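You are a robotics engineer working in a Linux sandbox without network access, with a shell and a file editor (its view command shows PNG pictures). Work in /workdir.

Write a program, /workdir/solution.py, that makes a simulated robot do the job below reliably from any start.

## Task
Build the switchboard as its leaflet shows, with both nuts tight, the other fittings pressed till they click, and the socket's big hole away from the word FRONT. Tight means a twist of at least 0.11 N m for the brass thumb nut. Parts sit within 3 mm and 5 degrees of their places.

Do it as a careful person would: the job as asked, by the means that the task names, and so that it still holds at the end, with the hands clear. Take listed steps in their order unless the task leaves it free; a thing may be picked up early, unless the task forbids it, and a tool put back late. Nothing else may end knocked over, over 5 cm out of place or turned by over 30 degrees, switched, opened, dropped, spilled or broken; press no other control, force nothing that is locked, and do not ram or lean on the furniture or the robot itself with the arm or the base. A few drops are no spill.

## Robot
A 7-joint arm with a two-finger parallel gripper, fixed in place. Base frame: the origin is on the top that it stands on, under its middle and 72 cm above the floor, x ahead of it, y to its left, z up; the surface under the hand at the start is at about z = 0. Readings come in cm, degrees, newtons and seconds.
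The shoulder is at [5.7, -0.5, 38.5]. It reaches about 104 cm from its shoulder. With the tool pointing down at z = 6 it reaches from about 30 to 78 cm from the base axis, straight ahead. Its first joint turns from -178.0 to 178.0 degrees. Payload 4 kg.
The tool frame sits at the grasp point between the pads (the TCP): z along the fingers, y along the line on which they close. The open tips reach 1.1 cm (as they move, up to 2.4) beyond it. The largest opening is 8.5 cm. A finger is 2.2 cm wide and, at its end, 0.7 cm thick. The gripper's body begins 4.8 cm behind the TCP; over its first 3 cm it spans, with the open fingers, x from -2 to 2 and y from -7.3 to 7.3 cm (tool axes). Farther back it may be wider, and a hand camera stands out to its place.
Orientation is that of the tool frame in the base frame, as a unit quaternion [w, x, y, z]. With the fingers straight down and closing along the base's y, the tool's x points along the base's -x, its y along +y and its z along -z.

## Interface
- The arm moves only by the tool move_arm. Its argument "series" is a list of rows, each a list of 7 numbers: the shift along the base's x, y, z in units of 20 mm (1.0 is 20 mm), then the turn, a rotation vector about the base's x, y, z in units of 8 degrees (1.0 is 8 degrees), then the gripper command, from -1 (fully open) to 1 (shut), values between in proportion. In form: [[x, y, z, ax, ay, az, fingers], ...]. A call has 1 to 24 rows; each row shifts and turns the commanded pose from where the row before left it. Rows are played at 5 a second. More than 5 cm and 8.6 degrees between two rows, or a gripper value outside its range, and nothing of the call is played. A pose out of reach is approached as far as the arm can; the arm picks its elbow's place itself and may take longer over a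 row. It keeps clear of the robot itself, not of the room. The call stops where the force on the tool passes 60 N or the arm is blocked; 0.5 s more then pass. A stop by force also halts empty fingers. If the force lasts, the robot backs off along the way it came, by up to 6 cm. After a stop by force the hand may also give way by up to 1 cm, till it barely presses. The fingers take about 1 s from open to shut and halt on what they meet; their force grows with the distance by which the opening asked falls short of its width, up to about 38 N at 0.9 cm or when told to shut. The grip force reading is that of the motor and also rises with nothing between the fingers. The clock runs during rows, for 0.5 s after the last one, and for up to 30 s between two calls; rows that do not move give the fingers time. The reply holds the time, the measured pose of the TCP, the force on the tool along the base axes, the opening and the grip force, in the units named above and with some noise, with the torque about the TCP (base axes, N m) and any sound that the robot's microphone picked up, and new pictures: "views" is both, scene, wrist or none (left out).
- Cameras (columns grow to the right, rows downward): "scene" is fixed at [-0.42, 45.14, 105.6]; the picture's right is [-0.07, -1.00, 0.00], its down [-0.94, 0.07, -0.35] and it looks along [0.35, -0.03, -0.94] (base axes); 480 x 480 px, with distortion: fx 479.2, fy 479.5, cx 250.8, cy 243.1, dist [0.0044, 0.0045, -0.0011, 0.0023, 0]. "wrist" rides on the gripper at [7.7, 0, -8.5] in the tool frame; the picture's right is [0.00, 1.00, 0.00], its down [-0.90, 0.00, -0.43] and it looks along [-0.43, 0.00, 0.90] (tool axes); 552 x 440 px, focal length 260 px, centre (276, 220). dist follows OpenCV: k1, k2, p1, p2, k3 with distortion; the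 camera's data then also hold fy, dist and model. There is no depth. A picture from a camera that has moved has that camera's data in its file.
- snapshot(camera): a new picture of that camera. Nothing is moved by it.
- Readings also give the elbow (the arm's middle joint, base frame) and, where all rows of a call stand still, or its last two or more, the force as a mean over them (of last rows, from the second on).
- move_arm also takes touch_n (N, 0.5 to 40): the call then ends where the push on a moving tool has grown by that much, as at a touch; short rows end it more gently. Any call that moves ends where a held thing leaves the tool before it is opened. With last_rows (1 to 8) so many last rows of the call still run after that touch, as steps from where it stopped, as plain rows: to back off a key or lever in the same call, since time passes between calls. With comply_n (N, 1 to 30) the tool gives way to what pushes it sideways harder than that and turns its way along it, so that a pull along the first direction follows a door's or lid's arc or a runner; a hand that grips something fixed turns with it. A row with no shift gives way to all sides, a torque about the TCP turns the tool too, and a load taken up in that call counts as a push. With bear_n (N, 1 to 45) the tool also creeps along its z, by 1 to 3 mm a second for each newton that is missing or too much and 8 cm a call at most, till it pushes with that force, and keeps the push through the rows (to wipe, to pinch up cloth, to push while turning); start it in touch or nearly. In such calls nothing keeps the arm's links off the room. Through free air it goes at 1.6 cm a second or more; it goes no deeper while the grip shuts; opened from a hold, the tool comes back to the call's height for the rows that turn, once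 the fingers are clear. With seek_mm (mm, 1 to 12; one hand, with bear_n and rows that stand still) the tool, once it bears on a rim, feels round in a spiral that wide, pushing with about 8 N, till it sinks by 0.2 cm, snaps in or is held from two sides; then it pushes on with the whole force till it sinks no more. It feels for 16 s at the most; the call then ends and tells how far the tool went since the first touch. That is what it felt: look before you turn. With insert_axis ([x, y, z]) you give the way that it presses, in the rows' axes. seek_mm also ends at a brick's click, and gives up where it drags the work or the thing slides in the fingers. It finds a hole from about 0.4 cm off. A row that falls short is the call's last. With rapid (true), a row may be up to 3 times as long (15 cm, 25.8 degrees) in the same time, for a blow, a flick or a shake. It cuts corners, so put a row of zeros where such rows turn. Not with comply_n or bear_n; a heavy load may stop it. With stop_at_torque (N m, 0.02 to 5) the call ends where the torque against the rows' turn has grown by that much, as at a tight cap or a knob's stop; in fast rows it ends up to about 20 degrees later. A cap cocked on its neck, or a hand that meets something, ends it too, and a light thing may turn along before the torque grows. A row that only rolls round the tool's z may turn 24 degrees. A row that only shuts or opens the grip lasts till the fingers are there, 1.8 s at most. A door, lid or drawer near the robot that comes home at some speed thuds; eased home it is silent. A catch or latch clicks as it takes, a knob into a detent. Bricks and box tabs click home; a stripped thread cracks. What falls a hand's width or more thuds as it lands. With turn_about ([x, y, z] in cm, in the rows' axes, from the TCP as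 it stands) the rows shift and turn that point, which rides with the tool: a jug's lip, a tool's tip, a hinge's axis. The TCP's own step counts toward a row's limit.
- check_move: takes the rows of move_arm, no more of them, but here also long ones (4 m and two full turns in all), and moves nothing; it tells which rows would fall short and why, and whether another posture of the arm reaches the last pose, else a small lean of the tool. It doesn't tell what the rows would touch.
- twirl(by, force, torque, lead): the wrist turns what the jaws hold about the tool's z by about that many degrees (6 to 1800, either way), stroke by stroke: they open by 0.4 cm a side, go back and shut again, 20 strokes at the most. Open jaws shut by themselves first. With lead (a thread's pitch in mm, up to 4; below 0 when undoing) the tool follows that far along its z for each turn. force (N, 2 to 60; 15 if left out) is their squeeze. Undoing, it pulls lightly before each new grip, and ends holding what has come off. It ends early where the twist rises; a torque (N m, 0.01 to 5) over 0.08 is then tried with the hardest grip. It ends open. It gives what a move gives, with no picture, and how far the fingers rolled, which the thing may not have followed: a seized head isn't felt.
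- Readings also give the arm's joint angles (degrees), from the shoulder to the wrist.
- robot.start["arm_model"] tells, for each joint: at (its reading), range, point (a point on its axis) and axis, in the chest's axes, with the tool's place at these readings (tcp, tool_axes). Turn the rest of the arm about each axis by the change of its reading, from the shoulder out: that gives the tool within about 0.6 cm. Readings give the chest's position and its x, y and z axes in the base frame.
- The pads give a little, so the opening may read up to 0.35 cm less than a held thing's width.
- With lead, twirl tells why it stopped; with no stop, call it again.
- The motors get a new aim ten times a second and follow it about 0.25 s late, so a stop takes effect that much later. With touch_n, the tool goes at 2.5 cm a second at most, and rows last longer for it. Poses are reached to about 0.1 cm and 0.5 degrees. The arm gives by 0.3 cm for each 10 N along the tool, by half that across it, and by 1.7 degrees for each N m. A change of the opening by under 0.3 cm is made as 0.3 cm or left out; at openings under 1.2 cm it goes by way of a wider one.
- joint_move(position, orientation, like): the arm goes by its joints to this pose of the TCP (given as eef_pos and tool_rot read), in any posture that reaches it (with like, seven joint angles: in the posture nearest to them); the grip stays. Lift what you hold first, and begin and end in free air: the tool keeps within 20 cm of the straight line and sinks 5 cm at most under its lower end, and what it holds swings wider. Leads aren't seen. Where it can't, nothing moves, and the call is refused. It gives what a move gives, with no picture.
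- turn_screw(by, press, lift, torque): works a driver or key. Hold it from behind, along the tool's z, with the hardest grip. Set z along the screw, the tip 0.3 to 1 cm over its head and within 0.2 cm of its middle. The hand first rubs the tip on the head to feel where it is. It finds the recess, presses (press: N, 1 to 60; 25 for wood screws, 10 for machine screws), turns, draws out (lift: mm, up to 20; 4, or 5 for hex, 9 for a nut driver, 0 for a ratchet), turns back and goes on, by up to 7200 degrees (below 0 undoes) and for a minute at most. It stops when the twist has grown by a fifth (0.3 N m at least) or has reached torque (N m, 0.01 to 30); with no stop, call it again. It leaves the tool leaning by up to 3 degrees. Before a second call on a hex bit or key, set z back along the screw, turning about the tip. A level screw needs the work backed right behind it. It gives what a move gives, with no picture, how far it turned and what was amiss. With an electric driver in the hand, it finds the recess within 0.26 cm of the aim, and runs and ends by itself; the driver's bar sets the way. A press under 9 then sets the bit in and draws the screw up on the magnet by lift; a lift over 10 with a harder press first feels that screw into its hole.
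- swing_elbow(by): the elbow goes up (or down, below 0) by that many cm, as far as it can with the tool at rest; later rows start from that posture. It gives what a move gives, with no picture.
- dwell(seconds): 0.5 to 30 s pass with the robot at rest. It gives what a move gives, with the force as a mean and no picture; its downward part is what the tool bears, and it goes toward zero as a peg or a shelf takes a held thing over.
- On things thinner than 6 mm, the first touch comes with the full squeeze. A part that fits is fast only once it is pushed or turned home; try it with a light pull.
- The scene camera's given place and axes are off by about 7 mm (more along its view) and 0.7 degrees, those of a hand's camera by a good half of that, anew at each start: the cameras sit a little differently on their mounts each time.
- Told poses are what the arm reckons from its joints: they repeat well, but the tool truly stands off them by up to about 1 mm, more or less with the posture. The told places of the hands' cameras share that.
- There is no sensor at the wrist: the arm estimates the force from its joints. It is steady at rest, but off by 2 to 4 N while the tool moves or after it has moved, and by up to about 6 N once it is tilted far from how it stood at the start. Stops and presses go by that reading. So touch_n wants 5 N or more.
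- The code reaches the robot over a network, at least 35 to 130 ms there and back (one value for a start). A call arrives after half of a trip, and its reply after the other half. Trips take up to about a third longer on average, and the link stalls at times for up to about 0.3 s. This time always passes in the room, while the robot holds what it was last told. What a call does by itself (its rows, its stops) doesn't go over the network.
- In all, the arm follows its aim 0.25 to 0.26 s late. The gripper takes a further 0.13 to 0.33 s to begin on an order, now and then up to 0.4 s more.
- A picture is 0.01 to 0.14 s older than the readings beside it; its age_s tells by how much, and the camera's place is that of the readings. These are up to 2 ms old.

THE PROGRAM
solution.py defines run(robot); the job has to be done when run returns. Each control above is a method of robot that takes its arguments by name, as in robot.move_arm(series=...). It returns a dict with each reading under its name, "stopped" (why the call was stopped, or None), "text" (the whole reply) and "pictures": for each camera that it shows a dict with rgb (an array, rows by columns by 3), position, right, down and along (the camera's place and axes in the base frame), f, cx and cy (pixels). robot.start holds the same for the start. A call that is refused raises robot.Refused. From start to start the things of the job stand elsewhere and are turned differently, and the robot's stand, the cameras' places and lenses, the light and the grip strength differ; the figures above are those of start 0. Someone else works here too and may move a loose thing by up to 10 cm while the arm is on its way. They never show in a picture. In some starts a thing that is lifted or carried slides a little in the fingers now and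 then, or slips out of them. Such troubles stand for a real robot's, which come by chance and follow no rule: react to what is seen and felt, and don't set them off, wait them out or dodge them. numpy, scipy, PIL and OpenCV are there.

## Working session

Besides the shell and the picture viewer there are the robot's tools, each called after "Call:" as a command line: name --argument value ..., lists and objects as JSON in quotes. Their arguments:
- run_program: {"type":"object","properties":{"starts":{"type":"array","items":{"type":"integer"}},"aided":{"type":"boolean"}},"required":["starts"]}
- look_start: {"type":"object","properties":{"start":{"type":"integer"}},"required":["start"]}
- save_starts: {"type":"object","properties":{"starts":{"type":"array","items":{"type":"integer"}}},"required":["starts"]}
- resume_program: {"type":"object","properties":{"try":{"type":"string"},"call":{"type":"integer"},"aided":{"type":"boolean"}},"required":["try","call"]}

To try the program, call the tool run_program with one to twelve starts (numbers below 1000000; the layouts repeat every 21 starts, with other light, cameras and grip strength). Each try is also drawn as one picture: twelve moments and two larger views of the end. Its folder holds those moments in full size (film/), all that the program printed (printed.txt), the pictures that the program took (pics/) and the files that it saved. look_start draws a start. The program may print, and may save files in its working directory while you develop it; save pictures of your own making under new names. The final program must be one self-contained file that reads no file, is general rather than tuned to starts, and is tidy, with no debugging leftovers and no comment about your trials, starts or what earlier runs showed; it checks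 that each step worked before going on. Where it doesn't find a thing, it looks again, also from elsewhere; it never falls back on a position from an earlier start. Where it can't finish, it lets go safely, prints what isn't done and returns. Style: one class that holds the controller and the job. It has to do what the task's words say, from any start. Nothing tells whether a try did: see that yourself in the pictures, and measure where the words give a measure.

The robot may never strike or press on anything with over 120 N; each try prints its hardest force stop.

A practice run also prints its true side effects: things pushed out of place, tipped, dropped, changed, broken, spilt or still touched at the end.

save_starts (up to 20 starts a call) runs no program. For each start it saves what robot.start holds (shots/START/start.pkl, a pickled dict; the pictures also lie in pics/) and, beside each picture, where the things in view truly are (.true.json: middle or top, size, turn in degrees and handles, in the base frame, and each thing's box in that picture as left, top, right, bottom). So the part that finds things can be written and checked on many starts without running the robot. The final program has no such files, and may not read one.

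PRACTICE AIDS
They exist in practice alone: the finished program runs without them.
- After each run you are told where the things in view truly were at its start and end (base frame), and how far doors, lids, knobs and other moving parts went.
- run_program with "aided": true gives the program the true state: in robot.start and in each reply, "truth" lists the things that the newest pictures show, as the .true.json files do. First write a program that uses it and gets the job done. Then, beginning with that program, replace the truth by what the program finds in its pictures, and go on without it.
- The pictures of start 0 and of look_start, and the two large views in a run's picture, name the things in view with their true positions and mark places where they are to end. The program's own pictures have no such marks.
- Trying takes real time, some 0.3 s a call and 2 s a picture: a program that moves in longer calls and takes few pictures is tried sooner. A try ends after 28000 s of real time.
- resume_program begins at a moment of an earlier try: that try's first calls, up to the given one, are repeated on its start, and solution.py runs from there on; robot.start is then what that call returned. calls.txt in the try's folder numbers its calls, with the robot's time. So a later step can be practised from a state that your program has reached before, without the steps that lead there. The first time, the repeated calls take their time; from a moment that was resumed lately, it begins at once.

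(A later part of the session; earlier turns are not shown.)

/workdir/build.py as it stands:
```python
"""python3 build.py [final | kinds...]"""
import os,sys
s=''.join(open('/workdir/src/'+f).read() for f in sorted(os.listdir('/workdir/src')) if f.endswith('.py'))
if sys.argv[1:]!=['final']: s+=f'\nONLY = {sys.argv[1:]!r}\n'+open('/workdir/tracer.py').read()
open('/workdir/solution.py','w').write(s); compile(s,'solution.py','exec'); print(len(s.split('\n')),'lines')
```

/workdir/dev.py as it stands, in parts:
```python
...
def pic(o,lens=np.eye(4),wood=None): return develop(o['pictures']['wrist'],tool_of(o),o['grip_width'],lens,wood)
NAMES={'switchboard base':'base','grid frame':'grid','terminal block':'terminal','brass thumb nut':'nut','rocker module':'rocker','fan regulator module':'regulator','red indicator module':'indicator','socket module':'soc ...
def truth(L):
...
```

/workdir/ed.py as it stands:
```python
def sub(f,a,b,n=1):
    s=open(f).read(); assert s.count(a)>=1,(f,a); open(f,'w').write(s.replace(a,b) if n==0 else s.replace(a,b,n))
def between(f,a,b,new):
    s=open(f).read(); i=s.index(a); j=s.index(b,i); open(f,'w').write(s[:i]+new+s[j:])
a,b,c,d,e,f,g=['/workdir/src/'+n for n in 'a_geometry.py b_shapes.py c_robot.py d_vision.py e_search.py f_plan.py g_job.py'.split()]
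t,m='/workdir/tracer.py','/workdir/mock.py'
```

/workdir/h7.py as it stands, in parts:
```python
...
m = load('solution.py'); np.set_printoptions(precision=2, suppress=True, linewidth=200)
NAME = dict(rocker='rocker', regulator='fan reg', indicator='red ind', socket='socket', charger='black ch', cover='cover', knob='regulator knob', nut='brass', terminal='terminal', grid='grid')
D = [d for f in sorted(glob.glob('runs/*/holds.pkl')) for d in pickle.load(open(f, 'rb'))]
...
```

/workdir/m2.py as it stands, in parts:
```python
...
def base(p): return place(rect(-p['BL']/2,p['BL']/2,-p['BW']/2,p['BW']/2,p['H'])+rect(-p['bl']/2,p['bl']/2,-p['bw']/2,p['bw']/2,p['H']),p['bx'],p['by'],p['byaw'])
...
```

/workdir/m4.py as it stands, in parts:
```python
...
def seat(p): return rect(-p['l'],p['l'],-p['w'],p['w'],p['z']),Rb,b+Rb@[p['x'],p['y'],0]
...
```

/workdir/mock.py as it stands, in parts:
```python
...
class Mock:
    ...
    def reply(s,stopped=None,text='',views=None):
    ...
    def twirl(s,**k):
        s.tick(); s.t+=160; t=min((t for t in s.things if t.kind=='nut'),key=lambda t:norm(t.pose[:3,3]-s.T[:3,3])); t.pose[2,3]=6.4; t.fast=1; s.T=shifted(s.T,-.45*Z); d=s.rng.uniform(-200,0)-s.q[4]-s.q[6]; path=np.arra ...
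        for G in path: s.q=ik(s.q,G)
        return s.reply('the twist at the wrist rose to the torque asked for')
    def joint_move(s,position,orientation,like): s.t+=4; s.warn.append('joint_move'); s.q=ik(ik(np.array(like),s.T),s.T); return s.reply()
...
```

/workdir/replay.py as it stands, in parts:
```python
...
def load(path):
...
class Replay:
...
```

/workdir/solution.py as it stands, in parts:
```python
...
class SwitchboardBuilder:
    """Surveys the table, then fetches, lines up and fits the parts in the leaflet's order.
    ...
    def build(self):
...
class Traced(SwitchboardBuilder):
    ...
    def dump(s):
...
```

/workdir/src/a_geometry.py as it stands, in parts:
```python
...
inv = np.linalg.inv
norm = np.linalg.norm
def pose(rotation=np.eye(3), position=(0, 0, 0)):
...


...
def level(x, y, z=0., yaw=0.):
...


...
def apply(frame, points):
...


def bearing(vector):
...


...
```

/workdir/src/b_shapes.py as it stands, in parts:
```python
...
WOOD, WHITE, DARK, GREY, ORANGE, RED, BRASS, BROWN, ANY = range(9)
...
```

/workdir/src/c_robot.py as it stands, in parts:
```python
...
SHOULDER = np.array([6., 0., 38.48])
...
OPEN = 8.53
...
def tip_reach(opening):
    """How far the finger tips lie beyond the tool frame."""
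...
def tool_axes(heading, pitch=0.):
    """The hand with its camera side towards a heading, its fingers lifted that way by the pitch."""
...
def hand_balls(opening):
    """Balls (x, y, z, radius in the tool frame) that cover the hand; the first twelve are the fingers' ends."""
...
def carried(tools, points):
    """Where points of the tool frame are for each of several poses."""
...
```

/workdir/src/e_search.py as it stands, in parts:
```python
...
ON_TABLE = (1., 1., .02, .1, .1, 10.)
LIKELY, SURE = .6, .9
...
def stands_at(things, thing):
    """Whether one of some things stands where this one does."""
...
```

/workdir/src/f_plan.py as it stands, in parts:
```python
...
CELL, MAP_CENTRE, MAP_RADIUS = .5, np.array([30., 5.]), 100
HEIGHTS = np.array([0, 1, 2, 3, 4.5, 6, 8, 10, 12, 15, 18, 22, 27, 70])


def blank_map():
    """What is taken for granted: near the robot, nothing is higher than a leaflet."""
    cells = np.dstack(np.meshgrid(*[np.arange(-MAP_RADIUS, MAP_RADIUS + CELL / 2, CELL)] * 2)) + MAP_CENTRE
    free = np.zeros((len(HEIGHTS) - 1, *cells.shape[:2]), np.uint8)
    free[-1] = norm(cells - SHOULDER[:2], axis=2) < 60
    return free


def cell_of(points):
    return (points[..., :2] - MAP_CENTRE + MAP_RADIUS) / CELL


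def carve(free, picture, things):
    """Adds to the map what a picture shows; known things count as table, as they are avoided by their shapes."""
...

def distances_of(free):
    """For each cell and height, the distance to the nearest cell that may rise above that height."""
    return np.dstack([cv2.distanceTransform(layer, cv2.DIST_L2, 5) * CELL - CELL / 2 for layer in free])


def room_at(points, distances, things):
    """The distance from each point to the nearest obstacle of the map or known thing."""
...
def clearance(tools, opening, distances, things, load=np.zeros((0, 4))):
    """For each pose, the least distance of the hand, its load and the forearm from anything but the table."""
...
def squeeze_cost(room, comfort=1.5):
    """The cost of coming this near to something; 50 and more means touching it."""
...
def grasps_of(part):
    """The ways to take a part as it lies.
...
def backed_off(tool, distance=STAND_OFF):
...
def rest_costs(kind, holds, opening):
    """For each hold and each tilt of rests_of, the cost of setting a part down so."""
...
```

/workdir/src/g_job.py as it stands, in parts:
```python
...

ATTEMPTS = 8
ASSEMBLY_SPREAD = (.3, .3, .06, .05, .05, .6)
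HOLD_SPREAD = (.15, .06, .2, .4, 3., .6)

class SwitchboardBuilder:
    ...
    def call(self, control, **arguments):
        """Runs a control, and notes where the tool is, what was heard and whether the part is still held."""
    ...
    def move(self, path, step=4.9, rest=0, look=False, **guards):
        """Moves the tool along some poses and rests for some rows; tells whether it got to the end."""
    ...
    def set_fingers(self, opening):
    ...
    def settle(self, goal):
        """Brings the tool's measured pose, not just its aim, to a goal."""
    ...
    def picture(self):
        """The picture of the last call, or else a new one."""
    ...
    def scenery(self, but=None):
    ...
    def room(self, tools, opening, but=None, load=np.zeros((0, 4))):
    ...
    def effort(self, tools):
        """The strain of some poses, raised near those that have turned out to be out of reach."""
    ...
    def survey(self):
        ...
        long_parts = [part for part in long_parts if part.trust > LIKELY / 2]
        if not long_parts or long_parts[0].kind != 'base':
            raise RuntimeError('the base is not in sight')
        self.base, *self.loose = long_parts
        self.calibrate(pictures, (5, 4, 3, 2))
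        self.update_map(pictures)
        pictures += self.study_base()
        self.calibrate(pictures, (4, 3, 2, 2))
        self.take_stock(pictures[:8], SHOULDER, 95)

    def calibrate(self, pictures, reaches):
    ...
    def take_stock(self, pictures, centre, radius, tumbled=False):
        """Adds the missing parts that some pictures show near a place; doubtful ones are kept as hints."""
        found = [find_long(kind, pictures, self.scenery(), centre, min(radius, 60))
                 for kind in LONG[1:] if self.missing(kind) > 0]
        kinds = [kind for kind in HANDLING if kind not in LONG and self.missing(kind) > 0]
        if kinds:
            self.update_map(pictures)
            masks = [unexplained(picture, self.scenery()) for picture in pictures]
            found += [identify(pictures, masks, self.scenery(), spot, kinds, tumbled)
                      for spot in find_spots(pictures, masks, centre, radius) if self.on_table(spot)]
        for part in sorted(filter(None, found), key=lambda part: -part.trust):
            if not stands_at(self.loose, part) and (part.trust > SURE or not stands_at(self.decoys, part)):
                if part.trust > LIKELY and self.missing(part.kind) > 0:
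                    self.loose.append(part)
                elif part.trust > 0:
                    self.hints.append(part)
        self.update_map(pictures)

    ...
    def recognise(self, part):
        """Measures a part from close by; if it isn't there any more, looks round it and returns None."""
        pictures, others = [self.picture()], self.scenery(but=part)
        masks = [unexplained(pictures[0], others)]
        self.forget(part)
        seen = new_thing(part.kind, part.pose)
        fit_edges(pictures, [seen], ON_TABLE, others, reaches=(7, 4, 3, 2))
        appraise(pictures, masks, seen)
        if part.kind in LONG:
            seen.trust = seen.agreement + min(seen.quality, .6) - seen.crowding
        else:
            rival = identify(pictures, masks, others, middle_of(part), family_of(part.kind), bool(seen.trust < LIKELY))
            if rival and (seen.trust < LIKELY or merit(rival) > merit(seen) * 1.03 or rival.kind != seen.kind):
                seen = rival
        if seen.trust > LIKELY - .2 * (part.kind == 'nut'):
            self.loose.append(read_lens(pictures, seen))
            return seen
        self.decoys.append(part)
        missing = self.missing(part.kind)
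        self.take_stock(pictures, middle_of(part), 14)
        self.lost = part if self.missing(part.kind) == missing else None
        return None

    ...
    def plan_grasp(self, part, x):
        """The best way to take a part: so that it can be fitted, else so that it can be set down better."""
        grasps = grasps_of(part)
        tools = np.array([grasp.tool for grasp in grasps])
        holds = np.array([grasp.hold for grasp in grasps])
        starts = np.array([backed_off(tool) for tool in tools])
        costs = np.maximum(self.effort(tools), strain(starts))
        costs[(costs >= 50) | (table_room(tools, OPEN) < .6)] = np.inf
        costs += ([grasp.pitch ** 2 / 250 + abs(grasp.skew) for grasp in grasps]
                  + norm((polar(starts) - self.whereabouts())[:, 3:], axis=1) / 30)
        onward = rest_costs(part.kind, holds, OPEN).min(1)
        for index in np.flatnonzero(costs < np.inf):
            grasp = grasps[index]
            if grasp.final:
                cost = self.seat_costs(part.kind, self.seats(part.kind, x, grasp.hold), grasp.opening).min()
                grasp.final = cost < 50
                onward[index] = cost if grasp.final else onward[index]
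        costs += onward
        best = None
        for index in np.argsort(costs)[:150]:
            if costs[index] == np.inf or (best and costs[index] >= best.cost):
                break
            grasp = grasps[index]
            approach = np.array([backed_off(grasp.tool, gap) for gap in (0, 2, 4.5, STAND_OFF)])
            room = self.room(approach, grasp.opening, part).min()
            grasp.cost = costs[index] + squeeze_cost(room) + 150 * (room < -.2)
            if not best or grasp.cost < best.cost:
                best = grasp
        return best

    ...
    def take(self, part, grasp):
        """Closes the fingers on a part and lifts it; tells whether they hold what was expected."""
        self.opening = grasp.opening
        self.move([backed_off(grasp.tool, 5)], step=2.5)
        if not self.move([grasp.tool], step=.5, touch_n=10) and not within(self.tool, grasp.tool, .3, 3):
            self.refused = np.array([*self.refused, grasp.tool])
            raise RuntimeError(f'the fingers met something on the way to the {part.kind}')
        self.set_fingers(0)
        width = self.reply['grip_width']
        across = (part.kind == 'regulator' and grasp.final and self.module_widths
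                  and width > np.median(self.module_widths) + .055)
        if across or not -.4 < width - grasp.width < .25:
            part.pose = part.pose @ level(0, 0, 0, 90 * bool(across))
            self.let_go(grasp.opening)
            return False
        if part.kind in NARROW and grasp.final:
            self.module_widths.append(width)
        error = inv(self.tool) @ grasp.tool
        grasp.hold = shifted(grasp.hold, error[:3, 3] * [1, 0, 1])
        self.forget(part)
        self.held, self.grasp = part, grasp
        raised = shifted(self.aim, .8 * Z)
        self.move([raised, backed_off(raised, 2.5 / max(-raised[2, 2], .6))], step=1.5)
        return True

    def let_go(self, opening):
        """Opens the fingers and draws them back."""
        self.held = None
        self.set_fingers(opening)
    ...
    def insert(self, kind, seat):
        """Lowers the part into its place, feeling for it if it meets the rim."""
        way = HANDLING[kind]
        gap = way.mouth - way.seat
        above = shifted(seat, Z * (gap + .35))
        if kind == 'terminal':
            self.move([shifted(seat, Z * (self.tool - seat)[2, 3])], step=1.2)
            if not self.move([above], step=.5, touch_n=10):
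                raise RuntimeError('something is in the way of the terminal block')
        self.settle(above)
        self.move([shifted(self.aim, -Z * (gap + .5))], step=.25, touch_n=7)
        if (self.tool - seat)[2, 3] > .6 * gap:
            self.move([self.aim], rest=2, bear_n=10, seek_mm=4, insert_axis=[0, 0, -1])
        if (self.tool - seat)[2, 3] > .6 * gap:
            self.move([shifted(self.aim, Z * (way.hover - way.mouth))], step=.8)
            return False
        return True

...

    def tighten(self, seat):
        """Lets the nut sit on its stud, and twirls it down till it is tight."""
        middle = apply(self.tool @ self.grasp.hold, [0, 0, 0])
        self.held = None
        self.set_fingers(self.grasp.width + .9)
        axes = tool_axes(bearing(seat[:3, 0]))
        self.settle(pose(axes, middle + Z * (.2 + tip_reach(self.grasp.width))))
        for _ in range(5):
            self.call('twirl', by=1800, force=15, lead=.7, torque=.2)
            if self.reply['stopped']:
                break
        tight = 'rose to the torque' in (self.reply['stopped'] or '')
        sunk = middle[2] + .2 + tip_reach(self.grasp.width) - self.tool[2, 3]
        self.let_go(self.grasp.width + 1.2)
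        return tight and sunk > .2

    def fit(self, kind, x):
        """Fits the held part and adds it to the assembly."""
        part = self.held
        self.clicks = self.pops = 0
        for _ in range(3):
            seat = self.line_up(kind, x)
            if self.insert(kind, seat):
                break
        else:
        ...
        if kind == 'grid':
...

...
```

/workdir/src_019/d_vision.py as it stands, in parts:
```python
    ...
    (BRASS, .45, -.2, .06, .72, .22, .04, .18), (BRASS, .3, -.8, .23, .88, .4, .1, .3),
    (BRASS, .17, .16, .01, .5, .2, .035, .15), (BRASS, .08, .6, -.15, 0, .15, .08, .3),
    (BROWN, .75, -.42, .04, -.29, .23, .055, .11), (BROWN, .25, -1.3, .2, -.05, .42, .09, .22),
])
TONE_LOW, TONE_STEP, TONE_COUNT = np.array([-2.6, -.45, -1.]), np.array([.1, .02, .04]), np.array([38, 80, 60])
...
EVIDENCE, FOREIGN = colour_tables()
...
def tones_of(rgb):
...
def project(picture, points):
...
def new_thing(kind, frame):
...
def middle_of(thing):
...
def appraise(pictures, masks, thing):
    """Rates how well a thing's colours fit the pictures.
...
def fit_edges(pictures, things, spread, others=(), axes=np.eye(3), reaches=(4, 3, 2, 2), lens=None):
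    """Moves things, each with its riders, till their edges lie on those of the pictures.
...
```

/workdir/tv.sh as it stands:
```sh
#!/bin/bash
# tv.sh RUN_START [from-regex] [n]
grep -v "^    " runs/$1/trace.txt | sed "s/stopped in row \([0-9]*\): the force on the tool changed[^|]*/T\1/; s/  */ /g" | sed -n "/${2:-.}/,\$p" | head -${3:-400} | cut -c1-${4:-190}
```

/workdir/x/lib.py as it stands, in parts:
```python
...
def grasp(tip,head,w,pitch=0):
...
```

View /workdir/v/m.png

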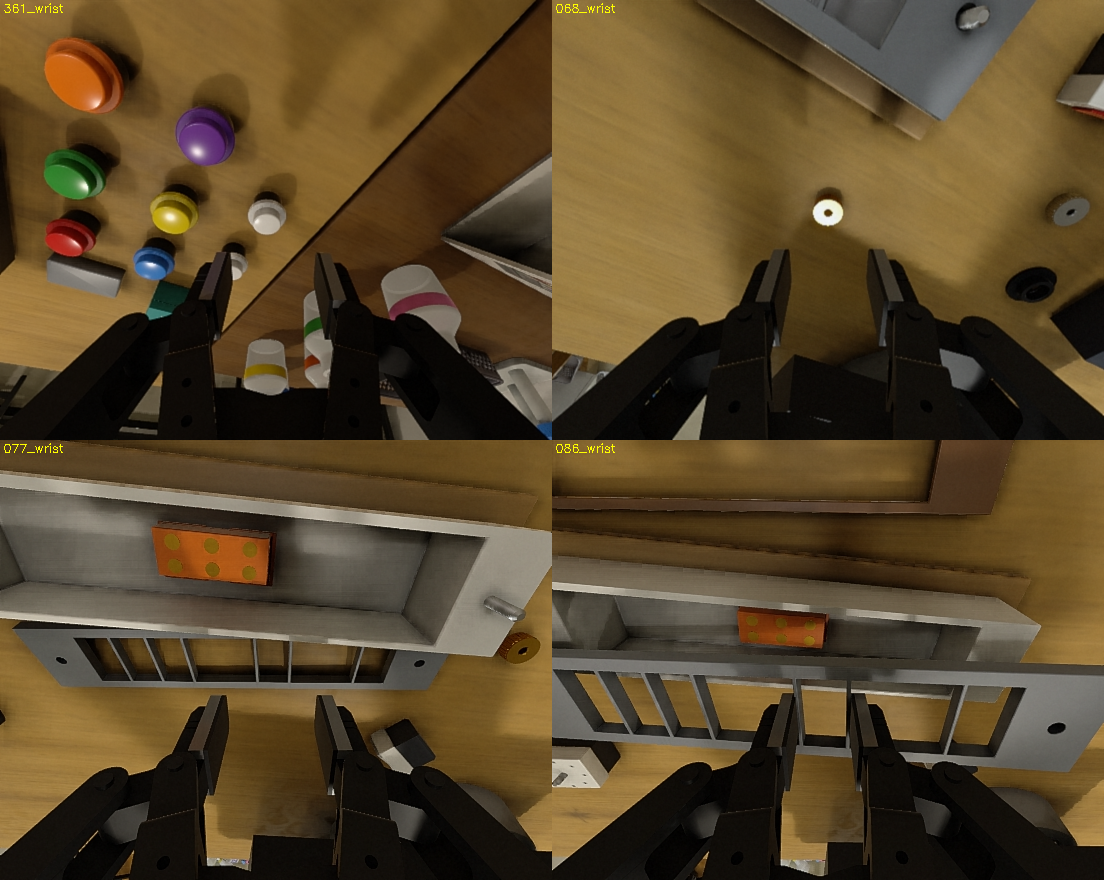

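```bash
cd /workdir && cat > upto.py <<'E'
"""upto.py RUN call: replays a run with its own solution up to a call, pickles the builder's state into v/state_RUN_call.pkl"""
import sys, pickle
from replay import *
run, n = 'runs/' + sys.argv[1], int(sys.argv[2])
m = load(run + '/solution.py'); r = Replay(run); r.log = r.log[:n]
b = m.SwitchboardBuilder(r)
try: b.build()
except Done: pass
S = dict(b.__dict__); S.pop('robot'); pickle.dump(S, open(f'v/state_{sys.argv[1]}_{n}.pkl', 'wb')); print(r.n)
E
cat > st.py <<'E'
import pickle, numpy as np, cv2
from replay import load
m = load('/workdir/solution.py'); globals().update({k: v for k, v in m.__dict__.items() if not k.startswith('__')}); _d = m._d; D = m._d
def state(name):
    b = m.SwitchboardBuilder.__new__(m.SwitchboardBuilder); b.__dict__.update(pickle.load(open(f'/workdir/v/state_{name}.pkl', 'rb'))); return b
E
ls shots | tr '\n' ' '; (python3 upto.py 027_start10 363 &  python3 upto.py 027_start15 52; wait)
```

```text
0 1 10 11 12 13 14 15 16 17 18 19 2 20 21 22 23 28 3 38 4 42 49 5 6 7 8 9 52
Setback: the grid slipped out of the fingers.
Setback: the grid does not go down.
Setback: the nut slipped out of the fingers.
363
```

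```bash
cd /workdir && cat > x1.py <<'E'
from st import *
b = state('027_start10_363'); part = [p for p in b.loose if p.kind == 'cover'][0]
G = grasps_of(part); tools = np.array([g.tool for g in G]); holds = np.array([g.hold for g in G])
rc = rest_costs('cover', holds, OPEN).min(1)
for g, c, r in zip(G, b.effort(tools), rc):
    if abs(g.pitch) <= 8:
        ap = np.array([backed_off(g.tool, gap) for gap in (0, 2, 4.5, 7)])
        print(g.tool[:3, 3], g.pitch, g.width, round(c), round(r), b.room(ap, g.opening, part), b.room(ap, g.width + .6, part).min().round(2), clearance(ap, g.opening, b.distances, []).min().round(2))
b = state('027_start15_52'); P = b.picture()
s = new_thing('nut', level(20.02, 23.5)); fit_edges([P], [s], ON_TABLE, [], reaches=(7, 4, 3, 2)); appraise([P], [P.clear], s); print(D(s), s.quality, s.crowding)
c = project(P, middle_of(s)).astype(int); print(P.wood, (tones_of(P.rgb) - P.wood)[c[1], c[0] - 16:c[0]:2], P.rgb[c[1], c[0]-10])
import glob
for f in sorted(glob.glob('shots/*/pics/*scene*.true.json')):
    import json; T = json.load(open(f)); T = T if isinstance(T, list) else T.get('things', T)
    B = [t for t in T if t['name'] == 'switchboard base'][0]
    mine = [t for t in T if any(k in t['name'] for k in ('module', 'brass', 'terminal block', 'regulator knob', 'cover plate', 'grid'))]
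    print(f.split('/')[1], round(max(norm(np.subtract(t['centre'], B['centre'])) for t in mine)), end='; ')
E
python3 x1.py
```

```text
[42.23 28.22  2.18] 0 5.8 3 100 [-1.35 -1.35 -1.15 -0.85] -1.35 -1.35
[42.22 28.4   2.32] 8 5.8 3 100 [-1.35 -1.35 -1.15 -0.85] -1.35 -1.35
[42.24 28.04  2.32] -8 5.8 2 100 [-1.35 -1.35 -1.15 -0.85] -1.35 -1.35
[42.23 28.22  2.18] 0 5.8 1 100 [-1.35 -1.35 -1.15 -0.85] -1.35 -1.35
[42.24 28.04  2.32] 8 5.8 1 100 [-1.35 -1.35 -1.15 -0.85] -1.35 -1.35
[42.22 28.4   2.32] -8 5.8 1 100 [-1.35 -1.35 -1.15 -0.85] -1.35 -1.35
[39.61 28.11  2.67] 0 0.56 3 100 [-0.55  0.02  0.48  1.65] -0.55 1.15
[39.6  28.34  2.71] 8 0.56 3 100 [-0.58 -0.06  0.44  1.65] -0.56 1.15
[39.62 27.87  2.71] -8 0.56 3 100 [-0.62  0.1   0.56  1.65] -0.62 1.15
[39.61 28.11  2.67] 0 0.56 1 100 [-0.55  0.02  0.48  1.65] -0.55 1.15
[39.62 27.87  2.71] 8 0.56 1 100 [-0.62  0.1   0.56  1.65] -0.62 1.15
[39.6  28.34  2.71] -8 0.56 1 100 [-0.58 -0.06  0.44  1.65] -0.56 1.15
[42.23 28.22  2.18] 0 5.8 1 100 [-1.35 -1.35 -1.15 -0.85] -1.35 -1.35
[42.24 28.04  2.32] 8 5.8 1 100 [-1.35 -1.35 -1.15 -0.85] -1.35 -1.35
[42.22 28.4   2.32] -8 5.8 1 100 [-1.35 -1.35 -1.15 -0.85] -1.35 -1.35
[42.23 28.22  2.18] 0 5.8 3 100 [-1.35 -1.35 -1.15 -0.85] -1.35 -1.35
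[42.22 28.4   2.32] 8 5.8 3 100 [-1.35 -1.35 -1.15 -0.85] -1.35 -1.35
[42.24 28.04  2.32] -8 5.8 2 100 [-1.35 -1.35 -1.15 -0.85] -1.35 -1.35
[44.85 28.33  2.68] 0 0.56 1 100 [-2.65 -2.35 -2.35 -2.35] -2.65 -2.65
[44.86 28.09  2.71] 8 0.56 1 100 [-2.67 -2.35 -2.35 -2.35] -2.67 -2.67
[44.84 28.56  2.71] -8 0.56 1 100 [-2.67 -1.85 -1.85 -1.85] -2.67 -2.67
[44.85 28.33  2.68] 0 0.56 3 100 [-2.65 -2.35 -2.35 -2.35] -2.65 -2.65
[44.84 28.56  2.71] 8 0.56 3 100 [-2.67 -2.25 -1.85 -1.85] -2.67 -2.67
[44.86 28.09  2.71] -8 0.56 2 100 [-2.67 -2.35 -2.35 -2.35] -2.67 -2.67
nut[20.04 23.49  0.45] y0.6 up1.00 ag0.70 tr0.22 -0.3290954288187294 0.15584293488533266
[4.81 0.21 0.59] [[-0.21 -0.   -0.01]
 [ 0.34 -0.15 -0.36]
 [ 0.7  -0.22 -0.55]
 [ 0.7  -0.23 -0.58]
 [ 0.71 -0.22 -0.58]
 [ 0.71 -0.23 -0.58]
 [ 0.7  -0.22 -0.55]
 [ 0.53 -0.19 -0.5 ]] [237 242 241]
0 48; 1 47; 10 47; 11 43; 12 49; 13 45; 14 37; 15 46; 16 41; 17 43; 18 44; 19 43; 2 44; 20 42; 21 48; 22 47; 23 44; 28 44; 3 48; 38 43; 4 48; 42 48; 49 43; 5 42; 6 45; 7 43; 8 39; 9 47; 
```

```bash
cd /workdir && cat > vm.py <<'E'
from st import *
def show(b, name, x0=-10, x1=80, y0=-30, y1=90, k=3):
    h = HEIGHTS[(b.free == 0).sum(0)].astype(float)
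    im = cv2.applyColorMap(np.clip(np.sqrt(h / 27) * 255, 0, 255).astype(np.uint8), cv2.COLORMAP_JET); im[h == 0] = 40
    im = cv2.resize(im, None, fx=k, fy=k, interpolation=cv2.INTER_NEAREST)
    for t in b.scenery():
        cv2.polylines(im, [cv2.convexHull(((cell_of(apply(t.pose, t.shape.corners)) + .5) * k).astype(np.int32))], True, (255, 255, 255), 1)
    lo, hi = (cell_of(np.array([[x0, y0], [x1, y1]])) * k).astype(int)
    im = im[lo[1]:hi[1], lo[0]:hi[0]].transpose(1, 0, 2)[::-1, ::-1]
    cv2.imwrite(name, im); return im
if __name__ == '__main__':
    import sys
    b = state(sys.argv[1]); A = show(b, 'v/m.png'); P = b.picture(); carve(b.free, P, b.scenery()); B = show(b, 'v/m.png')
    pic = cv2.resize(P.rgb[..., ::-1], (A.shape[1], A.shape[0]))
    F = cv2.cvtColor(cv2.resize((FOREIGN[P.tone] * 255).astype(np.uint8), (A.shape[1], A.shape[0])), cv2.COLOR_GRAY2BGR)
    cv2.imwrite('v/m.png', cv2.resize(np.vstack([np.hstack([A, B]), np.hstack([pic, F])]), None, fx=.75, fy=.75, interpolation=cv2.INTER_AREA))
E
python3 vm.py 027_start10_363
```

```text
(no output)
```

View /workdir/v/m.png

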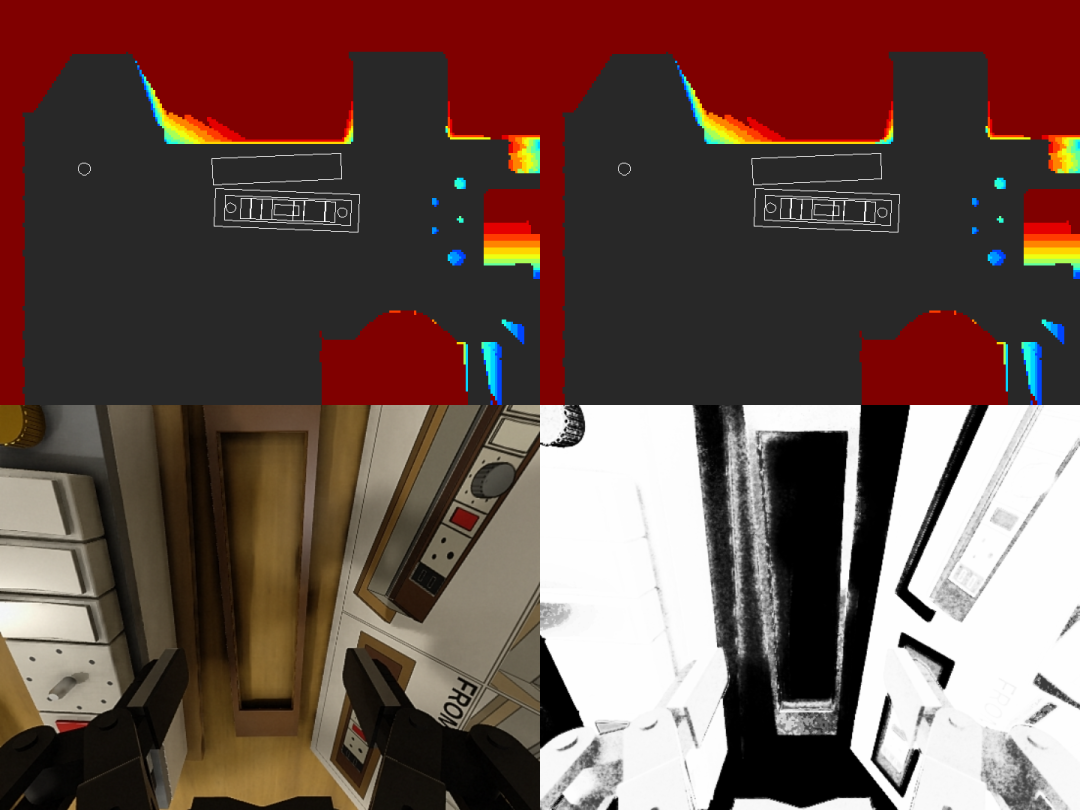

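```bash
cd /workdir && python3 - <<'E'
import json, glob, numpy as np
for k in range(21):
    T = {}
    for f in glob.glob(f'shots/{k}/pics/*.true.json'):
        J = json.load(open(f)); J = J if isinstance(J, list) else J.get('things', J)
        for t in J: T[t['name']] = t
    B = T['switchboard base']; a = np.radians(B['yaw']); R = np.array([[np.cos(a), np.sin(a)], [-np.sin(a), np.cos(a)]])
    L = T.get('switchboard leaflet'); C = T['cover plate']
    if k == 0: print(L)
    print(k, 'cover', (R @ np.subtract(C['centre'], B['centre'])[:2]).round(1), 'leaflet', L and (R @ np.subtract(L['centre'], B['centre'])[:2]).round(1), L and L['yaw'] - B['yaw'], L and L['size'])
E
grep -h -A1 "===== ('cover" runs/027*/trace.txt runs/024*/trace.txt | grep -o "fin. p.*"
```

```text
None
0 cover [ 4.2 10.4] leaflet None None None
1 cover [0.4 9.6] leaflet None None None
2 cover [ 3.9 11.8] leaflet [-7.4 27.1] 1.0 [42.0, 19.3, 26.5]
3 cover [-4.3 10.3] leaflet [-10.6  25.4] -2.0 [42.0, 19.3, 26.5]
4 cover [-7.   9.5] leaflet None None None
5 cover [ 4.8 12.9] leaflet [-11.5  27.6] 0.0 [42.0, 19.3, 26.5]
6 cover [-1.9  9.7] leaflet [-19.9  24.8] 7.0 [42.0, 19.3, 26.5]
7 cover [ 0.3 11.2] leaflet [-10.   26.1] -358.0 [42.0, 19.3, 26.5]
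8 cover [ 0.6 11. ] leaflet [-4.1 26.4] 5.0 [42.0, 19.3, 26.5]
9 cover [-3.3 12.9] leaflet [ 3.7 28.3] -1.0 [42.0, 19.3, 26.5]
10 cover [-2.5 10.6] leaflet [-5.8 25.5] -2.0 [42.0, 19.3, 26.5]
11 cover [ 3.  10.6] leaflet [-9.9 27.9] -3.0 [42.0, 19.3, 26.5]
12 cover [-2.9  9.8] leaflet [-1.3 25.9] -4.0 [42.0, 19.3, 26.5]
13 cover [ 2.2 12.3] leaflet [-2.  29.1] -6.0 [42.0, 19.3, 26.5]
14 cover [4.2 9.7] leaflet None None None
15 cover [-2.4  9.7] leaflet None None None
16 cover [-1.1 10.2] leaflet None None None
17 cover [-1.  10.4] leaflet None None None
18 cover [ 5.8 10.4] leaflet None None None
19 cover [2.4 9. ] leaflet None None None
20 cover [ 2.9 11.5] leaflet None None None
fin1 p0 sk0 w5.8 c300 
fin1 p-8 sk0 w5.8 c9 
fin1 p-8 sk0 w5.8 c70 
fin1 p0 sk0 w5.8 c70 
fin1 p0 sk0 w5.8 c287 
fin0 p0 sk0 w0.6 c106 
fin0 p0 sk0 w0.6 c101 
fin0 p16 sk0 w0.6 c110 
fin0 p16 sk0 w0.6 c110 
fin0 p-8 sk0 w0.6 c102 
fin1 p-8 sk0 w5.8 c77 
fin0 p0 sk0 w0.6 c106 
fin1 p8 sk0 w5.8 c12 
fin1 p0 sk0 w5.8 c10 
```

View /workdir/runs/027_start10/pics/003_wrist.png

```text
The path /workdir/runs/027_start10/pics/003_wrist.png does not exist. Please provide a valid path.
```

```bash
cd /workdir && python3 - <<'E'
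import pickle, glob
for f in sorted(glob.glob('runs/02[47]*/calls.pkl')):
    L = pickle.load(open(f, 'rb')); out = []; tot = 0; z0 = None
    for i, (n, k, o) in enumerate(L):
        if n == 'twirl':
            if not tot: z0 = L[i-1][2]['eef_pos'][2]
            tot += o['fingers rolled']
            if o['stopped']: out.append((tot, round(z0 - o['eef_pos'][2], 2), o['stopped'][13:40])); tot = 0; last = o
    print(f[5:17], out)
print(last['text'])
E
grep -A22 "take_stock" runs/027_start8/trace.txt | grep -i "knob" | head -4
```

```text
024_start1/c [(2173.0, 0.42, 'the wrist rose to the torqu'), (2186.0, 0.5, 'the wrist rose to the torqu')]
024_start12/ [(2179.0, 0.56, 'the wrist rose to the torqu'), (2185.0, 0.65, 'the wrist rose to the torqu')]
024_start2/c [(2199.0, 0.39, 'the wrist rose to the torqu'), (2173.0, 0.48, 'the wrist rose to the torqu')]
024_start3/c [(2166.0, 0.41, 'the wrist rose to the torqu'), (2165.0, 0.25, 'the wrist rose to the torqu')]
024_start4/c [(2213.0, 0.29, 'the wrist rose to the torqu'), (2167.0, 0.49, 'the wrist rose to the torqu')]
024_start5/c [(2191.0, 0.69, 'the wrist rose to the torqu'), (2150.0, 0.7, 'the wrist rose to the torqu')]
024_start6/c [(2142.0, 0.22, 'the wrist rose to the torqu'), (2184.0, 0.72, 'the wrist rose to the torqu')]
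024_start7/c [(2176.0, 0.49, 'the wrist rose to the torqu'), (2233.0, 0.48, 'the wrist rose to the torqu')]
027_start10/ [(2166.0, 0.4, 'the wrist rose to the torqu'), (2204.0, 0.48, 'the wrist rose to the torqu')]
027_start11/ [(2193.0, 0.52, 'the wrist rose to the torqu'), (2137.0, 0.52, 'the wrist rose to the torqu')]
027_start13/ [(2213.0, 0.14, 'the wrist rose to the torqu')]
027_start14/ [(2176.0, 0.34, 'the wrist rose to the torqu'), (2173.0, 0.37, 'the wrist rose to the torqu')]
027_start15/ []
027_start16/ [(2193.0, 0.43, 'the wrist rose to the torqu'), (2175.0, 0.39, 'the wrist rose to the torqu')]
027_start17/ [(2176.0, 0.31, 'the wrist rose to the torqu'), (2196.0, 0.46, 'the wrist rose to the torqu')]
027_start18/ [(2184.0, 0.59, 'the wrist rose to the torqu'), (2174.0, 0.64, 'the wrist rose to the torqu')]
027_start5/c [(2132.0, 0.63, 'the wrist rose to the torqu'), (2194.0, 0.66, 'the wrist rose to the torqu')]
027_start7/c [(2175.0, 0.28, 'the wrist rose to the torqu'), (2173.0, 0.53, 'the wrist rose to the torqu')]
027_start8/c [(2171.0, 0.34, 'the wrist rose to the torqu'), (2191.0, 0.55, 'the wrist rose to the torqu')]
027_start9/c [(2153.0, 0.35, 'the wrist rose to the torqu'), (2166.0, 0.59, 'the wrist rose to the torqu')]
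t: 523.7
eef_pos: [25.25, 25.97, 8.93]
tool_rot: [-0.007, -0.462, 0.887, 0.005]
ft_force: [0.6, -0.5, -0.3]
mean force: [0.53, -0.43, -0.18]
moment: [0.03, -0.03, 0.02]
grip_width: 2.97
finger_force: 0.1
joint angles: [72.6, 42.3, 27.8, 130.6, -60.9, 22.0, -117.1]
elbow: [15.11, 27.0, 69.39]
chest position: [0.01, 0.0, 38.48]
chest axes: [[1.0, 0.0, 0.0], [0.0, 1.0, 0.0], [0.0, 0.0, 1.0]]
fingers rolled: 336.0
strokes: 4
stopped: the twist at the wrist rose to the torque asked for
    knob[ 37.69 -52.12   0.75] y-0.6 up1.00 ag0.56 tr0.93
    hint knob[52.65 70.24  0.75] y-0.3 up1.00 ag0.56 tr0.85
    hint knob[ 30.85 -52.74   0.75] y0.4 up1.00 ag0.53 tr0.84
    hint knob[29.    3.49  0.75] y6.3 up1.00 ag0.33 tr0.44
```

```bash
cd /workdir && cat > e34.py <<'E'
from ed import *
sub(d, "(BRASS, .08, .6, -.15, 0, .15, .08, .3),\n", "(BRASS, .08, .6, -.15, 0, .15, .08, .3),\n    (BRASS, .06, .72, -.22, -.55, .12, .04, .12),\n")
sub(f, "def distances_of(free):", '''def clear_over_leaflet(free, base):
    """The leaflet behind the base leans away from it, so that the room in front of it grows with the height."""
    x, y, _ = apply(inv(base), np.dstack([MAP_CELLS, np.zeros(free.shape[1:])])).transpose(2, 0, 1)
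    leaflet = (np.abs(x) < 42) & (y > 12) & (y < 30) & (free[-3] == 0)
    for index, height in enumerate(HEIGHTS[:-1]):
        shift = base[:2, 1] * .5 * height / CELL
        free[index:] |= cv2.warpAffine(free[0], np.c_[np.eye(2), shift], leaflet.shape) & leaflet


def distances_of(free):''')
between(f, "def blank_map():", "def cell_of(", '''def blank_map():
    """What is taken for granted: near the robot, nothing is higher than a leaflet."""
    free = np.zeros((len(HEIGHTS) - 1, *MAP_CELLS.shape[:2]), np.uint8)
    free[-1] = norm(MAP_CELLS - SHOULDER[:2], axis=2) < 60
    return free


''')
sub(f, "HEIGHTS = np.array(", "MAP_CELLS = np.dstack(np.meshgrid(*[np.arange(-MAP_RADIUS, MAP_RADIUS + CELL / 2, CELL)] * 2)) + MAP_CENTRE\nHEIGHTS = np.array(")
sub(g, "        self.take_stock(pictures[:8], SHOULDER, 95)\n", """        self.take_stock(pictures[:8], middle_of(self.base), WORK_RADIUS + 10)
        clear_over_leaflet(self.free, self.base.pose)
        self.distances = distances_of(self.free)
""")
sub(g, "ATTEMPTS = 8\n", "ATTEMPTS = 8\nWORK_RADIUS = 55\n")
between(g, "        for part in sorted(filter(None, found), key=lambda part: -part.trust):", "                if part.trust > LIKELY and", '''        found = [part for part in found if part and not stands_at(self.blocks, part)]
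        for part in found:
            part.trust -= max(norm(middle_of(part) - middle_of(self.base)) - WORK_RADIUS, 0) / 20
        for part in sorted(found, key=lambda part: -part.trust):
            if not stands_at(self.loose, part) and (part.trust > SURE or not stands_at(self.decoys, part)):
''')
sub(g, "        if seen.trust > LIKELY - .2 * (part.kind == 'nut'):", "        if seen.trust > LIKELY - .2 * (part.kind == 'nut') or (seen.agreement > .5 and stands_at(self.decoys, seen)):")
between(g, "            room = self.room(approach, grasp.opening, part).min()", "            if not best or grasp.cost", '''            room = self.room(approach, grasp.opening, part).min()
            if room < .5 and (tight := self.room(approach, grasp.opening - .8, part).min()) > room + .1:
                grasp.opening, room = grasp.opening - .8, tight
            grasp.cost = costs[index] + squeeze_cost(room) + 150 * (room < -.2)
''')
sub(g, """        self.move([raised, backed_off(raised, 2.5 / max(-raised[2, 2], .6))], step=1.5)
        return True
""", """        self.move([raised, backed_off(raised, 2.5 / max(-raised[2, 2], .6))], step=1.5)
        if (self.tool - grasp.tool)[2, 3] < 1:
            self.blocks.append(part)
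            self.let_go(grasp.opening)
        return bool(self.held)
""")
between(g, "    def tighten(self, seat):", "    def fit(self", '''    def twirl(self, way):
        """Turns the nut on (1) or off (-1) till the twist rises or it comes free; returns the angle."""
        angle = 0
        for _ in range(5):
            self.call('twirl', by=1800 * way, force=15, lead=.7 * way, torque=.2)
            angle += abs(self.reply['fingers rolled'])
            if self.reply['stopped']:
                break
        return angle

    def tighten(self, seat):
        """Lets the nut sit on its stud, and twirls it down; tells whether it got tight at the thread's end."""
        nut, self.held = self.held, None
        self.set_fingers(self.grasp.width + .9)
        start = pose(tool_axes(bearing(seat[:3, 0])), nut.pose[:3, 3] + Z * (.2 + tip_reach(self.grasp.width)))
        self.settle(start)
        angle = self.twirl(1)
        tight = 'rose to the torque' in (self.reply['stopped'] or '')
        if tight and angle < 4 * 360:
            self.twirl(-1)
            self.held, self.grasp.hold = nut, inv(start) @ level(*nut.pose[:3, 3])
            raise RuntimeError('the nut binds too early')
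        self.let_go(self.grasp.width + 1.2)
        return tight

''')
sub(m, "return s.reply('the twist at the wrist rose to the torque asked for')", "return {**s.reply('the twist at the wrist rose to the torque asked for'), 'fingers rolled': 2180}")
E
PYTHONPATH=. python3 e34.py && python3 build.py && cat > x1.py <<'E'
from vm import *
b = state('027_start10_363'); part = [p for p in b.loose if p.kind == 'cover'][0]
A = show(b, 'v/m.png'); clear_over_leaflet(b.free, b.base.pose); b.distances = distances_of(b.free); B = show(b, 'v/m.png'); cv2.imwrite('v/m.png', np.hstack([A, B])[::2, ::2])
g = b.plan_grasp(part, 0); print(D(g), g.opening, g.tool[:3, 3])
b = state('027_start15_52'); P = b.picture()
s = new_thing('nut', level(20.02, 23.5)); fit_edges([P], [s], ON_TABLE, [], reaches=(7, 4, 3, 2)); appraise([P], [P.clear], s); print(D(s), s.quality, s.crowding)
E
python3 x1.py; grep -h "press(\|pop" runs/027*/trace.txt | sed "s/stopped in row \([0-9]*\): the force on the tool changed[^|]*/T\1/; s/  */ /g" | cut -c1-150; grep -h "snap" runs/027*/trace.txt | grep -o "touch_n': [0-9]*" | sort | uniq -c
```

```text
1882 lines
grasp[38. 46.  2. -0. -0. 54.] fin1 p0 sk0 w5.8 c300 7.4 [42.23 28.22  2.18]
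nut[20.04 23.49  0.45] y0.4 up1.00 ag0.68 tr1.13 0.6262031124279744 0.1559354954967118
#38 t106 press(terminal[31.76 25.34 2.4 ] y91.9 up1.00 ag0.68 tr1.24, 30) -> True 
#42 t116 press(terminal[31.76 25.34 2.4 ] y91.9 up1.00 ag0.68 tr1.24, 40) -> True 
 #257 move_ {} z9.05 F[-0.8, -1.2, -0.8] w5.67 heard: pop
#262 t870 press(indicator[26.23 37.13 6.06] y-89.9 up1.00 ag0.80 tr1.48, 30) -> True 
#266 t879 press(regulator[26.23 40.66 6.55] y-89.9 up1.00 ag0.66 tr1.18, 30) -> True 
#289 t923 press(charger[30.16 28.23 6. ] y-93.3 up1.00 ag0.78 tr0.84, 30) -> True 
#293 t933 press(charger[30.16 28.23 6. ] y-93.3 up1.00 ag0.78 tr0.84, 40) -> True 
     87 touch_n': 20
     10 touch_n': 28
      1 touch_n': 30
      1 touch_n': 40
```

View /workdir/v/m.png

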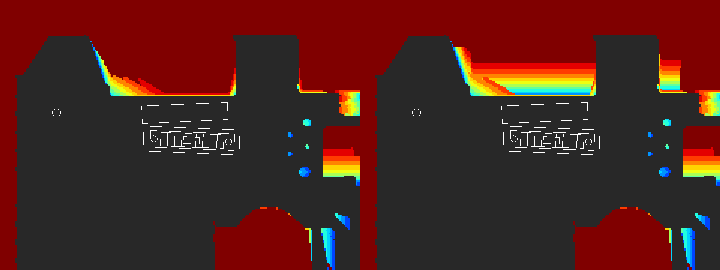

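```bash
cd /workdir && ./tv.sh 027_start10 "=== ('term" 40 170 | sed -n '8,28p'; ./tv.sh 027_start8 "=== ('charger" 60 170 | grep -B1 -A16 "settle" | head -30; cat >> x1.py <<'E'
b = state('027_start10_363'); part = [p for p in b.loose if p.kind == 'cover'][0]; clear_over_leaflet(b.free, b.base.pose); b.distances = distances_of(b.free)
for g in grasps_of(part):
    if g.pitch == 0:
        ap = np.array([backed_off(g.tool, gap) for gap in (0, 2, 4.5, 7)]); hb = hand_balls(g.opening); P = carried(ap, hb[:, :3]); r = room_at(P, b.distances, []) - hb[:, 3]; r2 = room_at(P, b.distances * 0 + 99, b.scenery(part)) - hb[:, 3]
        print(g.tool[:3, 3], r.min().round(2), hb[r[0].argmin()], r2.min().round(2), hb[r2[0].argmin()])
print(b.distances[int(cell_of(np.array([45, 28]))[1]), int(cell_of(np.array([45, 28]))[0])])
E
python3 x1.py | tail -9
```

```text
 #22 swing q[ 68 80 -19 30 28 69 112]
#25 t81 travel() -> True P[31.96 25.32 11.06][ 5. 6. -38.] q[ 50 41 14 117 -26 33 -13] 
#25 t81 measure_hold(pic) -> True [ 0.33 -0. 3.07] rot[-8.57 0. -0. ] terminal[31.91 25.25 8.64] y91.8 up1.00 ag0.68 tr1.24
#25 t81 follow_assembly([1]) -> True base[31.76 25.34 3.7 ] y-88.1 up1.00 ag0.82 tr1.14
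 #27 move_ {'touch_n': 10} z5.65 F[-0.5, -0.7, -0.6] w5.41 
#29 t87 settle(P[31.9 25.34 5.78][ 5. 7. -38.]) -> None err[ 0.02 -0. 0.09][-0.32 0.11 -0.08]
 #30 move_ {'touch_n': 7} z4.8 F[-0.1, 0.6, 3.1] w5.41 
#30 t89 insert() -> True left[ 0.03 -0.04 0.07]
 #31 move_ {'touch_n': 20} z4.64 F[1.0, -0.6, 0.1] w5.41 T8
 #32 move_ {'touch_n': 28} z4.42 F[-0.3, -0.7, 1.4] w5.41 T10
 #36 move_ {'touch_n': 6} z5.94 F[0.0, -0.5, 0.2] w0.0 T9
 #37 move_ {'touch_n': 30} z5.85 F[-1.2, 0.3, 1.0] w0.0 T11
#38 t106 press(terminal[31.76 25.34 2.4 ] y91.9 up1.00 ag0.68 tr1.24, 30) -> True 
 #40 move_ {'touch_n': 6} z5.93 F[-0.5, 1.5, 0.6] w0.0 T9
 #41 move_ {'touch_n': 40} z5.88 F[-0.8, 0.2, 3.7] w0.0 T13
#42 t116 press(terminal[31.76 25.34 2.4 ] y91.9 up1.00 ag0.68 tr1.24, 40) -> True 
#42 t116 press_home() -> True 
#42 t116 complete(terminal, 0) -> None 
===== ('grid', 0) t=115.5
#42 t116 plan_grasp() -> grasp[ 48. 35. 3. 12. 11. -48.] fin1 p-16 sk0 w2.6 c3 
#44 t120 travel() -> True P[22.83 25.93 9.45][ 11. 11. -46.] q[ 49 42 5 123 -31 30 -16] 
#278 t901 follow_assembly([1]) -> True base[30.61 37.79 3.7 ] y-92.7 up1.00 ag0.56 tr1.05 grid[30.71 37.62 6. ] y-93.3 up1.00 ag0.79 tr1.49
#280 t904 settle(P[30. 27.83 11.61][-2. 3. 36.]) -> None err[ 0.01 0.07 -0.04][0.69 0.09 0.23]
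 #281 move_ {'touch_n': 7} z10.32 F[0.0, 0.4, 2.0] w4.47 T8
#281 t906 insert() -> True left[ 0.02 -0.02 1.26]
 #282 move_ {'touch_n': 20} z10.31 F[1.0, -0.7, 1.4] w4.47 T8
 #283 move_ {'touch_n': 28} z10.28 F[1.3, -0.7, 0.6] w4.47 T9
 #287 move_ {'touch_n': 6} z10.38 F[0.6, 1.4, 1.7] w0.0 T9
 #288 move_ {'touch_n': 30} z10.34 F[0.2, 1.5, 5.0] w0.0 T11
#289 t923 press(charger[30.16 28.23 6. ] y-93.3 up1.00 ag0.78 tr0.84, 30) -> True 
 #291 move_ {'touch_n': 6} z10.39 F[1.9, -0.2, 2.6] w0.0 T9
 #292 move_ {'touch_n': 40} z10.27 F[0.9, -0.5, 5.4] w0.0 heard: snap | T14
#293 t933 press(charger[30.16 28.23 6. ] y-93.3 up1.00 ag0.78 tr0.84, 40) -> True 
#293 t933 press_home() -> True 
#293 t933 complete(charger, 9.4) -> None 
===== ('cover', 0) t=932.6
#293 t933 plan_grasp() -> grasp[ 40. 43. 3. 12. -10. 51.] fin0 p16 sk0 w0.6 c110 
 #294 swing q[ 67 37 22 118 -21 31 56]
#296 t938 travel() -> True P[39.07 33.93 9.5 ][ 13. -10. 53.] q[ 34 45 -6 112 -33 16 86] 
--
#315 t973 follow_assembly([1]) -> True base[30.65 37.73 3.7 ] y-93.0 up1.00 ag0.66 tr1.05 grid[30.7 37.6 6. ] y-93.3 up1.00 ag0.81 tr1.49
#317 t976 settle(P[30.56 37.64 10.34][ 0. -0. 30.]) -> None err[ 0.05 -0.04 0.05][ 0.23 -0.11 -0.01]
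 #318 move_ {'touch_n': 7} z8.62 F[-0.1, 0.7, 5.8] w5.8 
#318 t978 insert() -> True left[ 0.05 -0.01 0.03]
 #319 move_ {'touch_n': 20} z8.49 F[-0.3, 0.4, 1.1] w5.8 heard: snap | T9
#321 t984 press_home() -> True 
[42.23 28.22  2.18] -1.35 [-0.4 -5.3 -7.3  1.6] -0.49 [-0.4   5.4  -3.88  1.4 ]
[42.23 28.22  2.18] -1.35 [-0.4  5.3 -7.3  1.6] -0.49 [ 0.4  -5.4  -3.88  1.4 ]
[39.61 28.11  2.67] 1.15 [-0.4 -5.3 -7.3  1.6] -0.55 [-0.4  5.3 -7.3  1.6]
[39.61 28.11  2.67] 1.15 [-0.4  5.3 -7.3  1.6] -0.55 [-0.4 -5.3 -7.3  1.6]
[42.23 28.22  2.18] -1.35 [-0.4  5.3 -7.3  1.6] -0.49 [ 0.4  -5.4  -3.88  1.4 ]
[42.23 28.22  2.18] -1.35 [-0.4 -5.3 -7.3  1.6] -0.49 [-0.4   5.4  -3.88  1.4 ]
[44.85 28.33  2.68] -2.65 [  0.    0.  -10.4   5.6] 2.66 [ 0.4 -5.3 -7.3  1.6]
[44.85 28.33  2.68] -2.65 [  0.    0.  -10.4   5.6] 2.66 [-0.4  5.3 -7.3  1.6]
[ 2.75  2.75  2.75  2.75  2.75  2.75  2.75  2.75  8.75 10.25 11.75 13.75 16.25]
```

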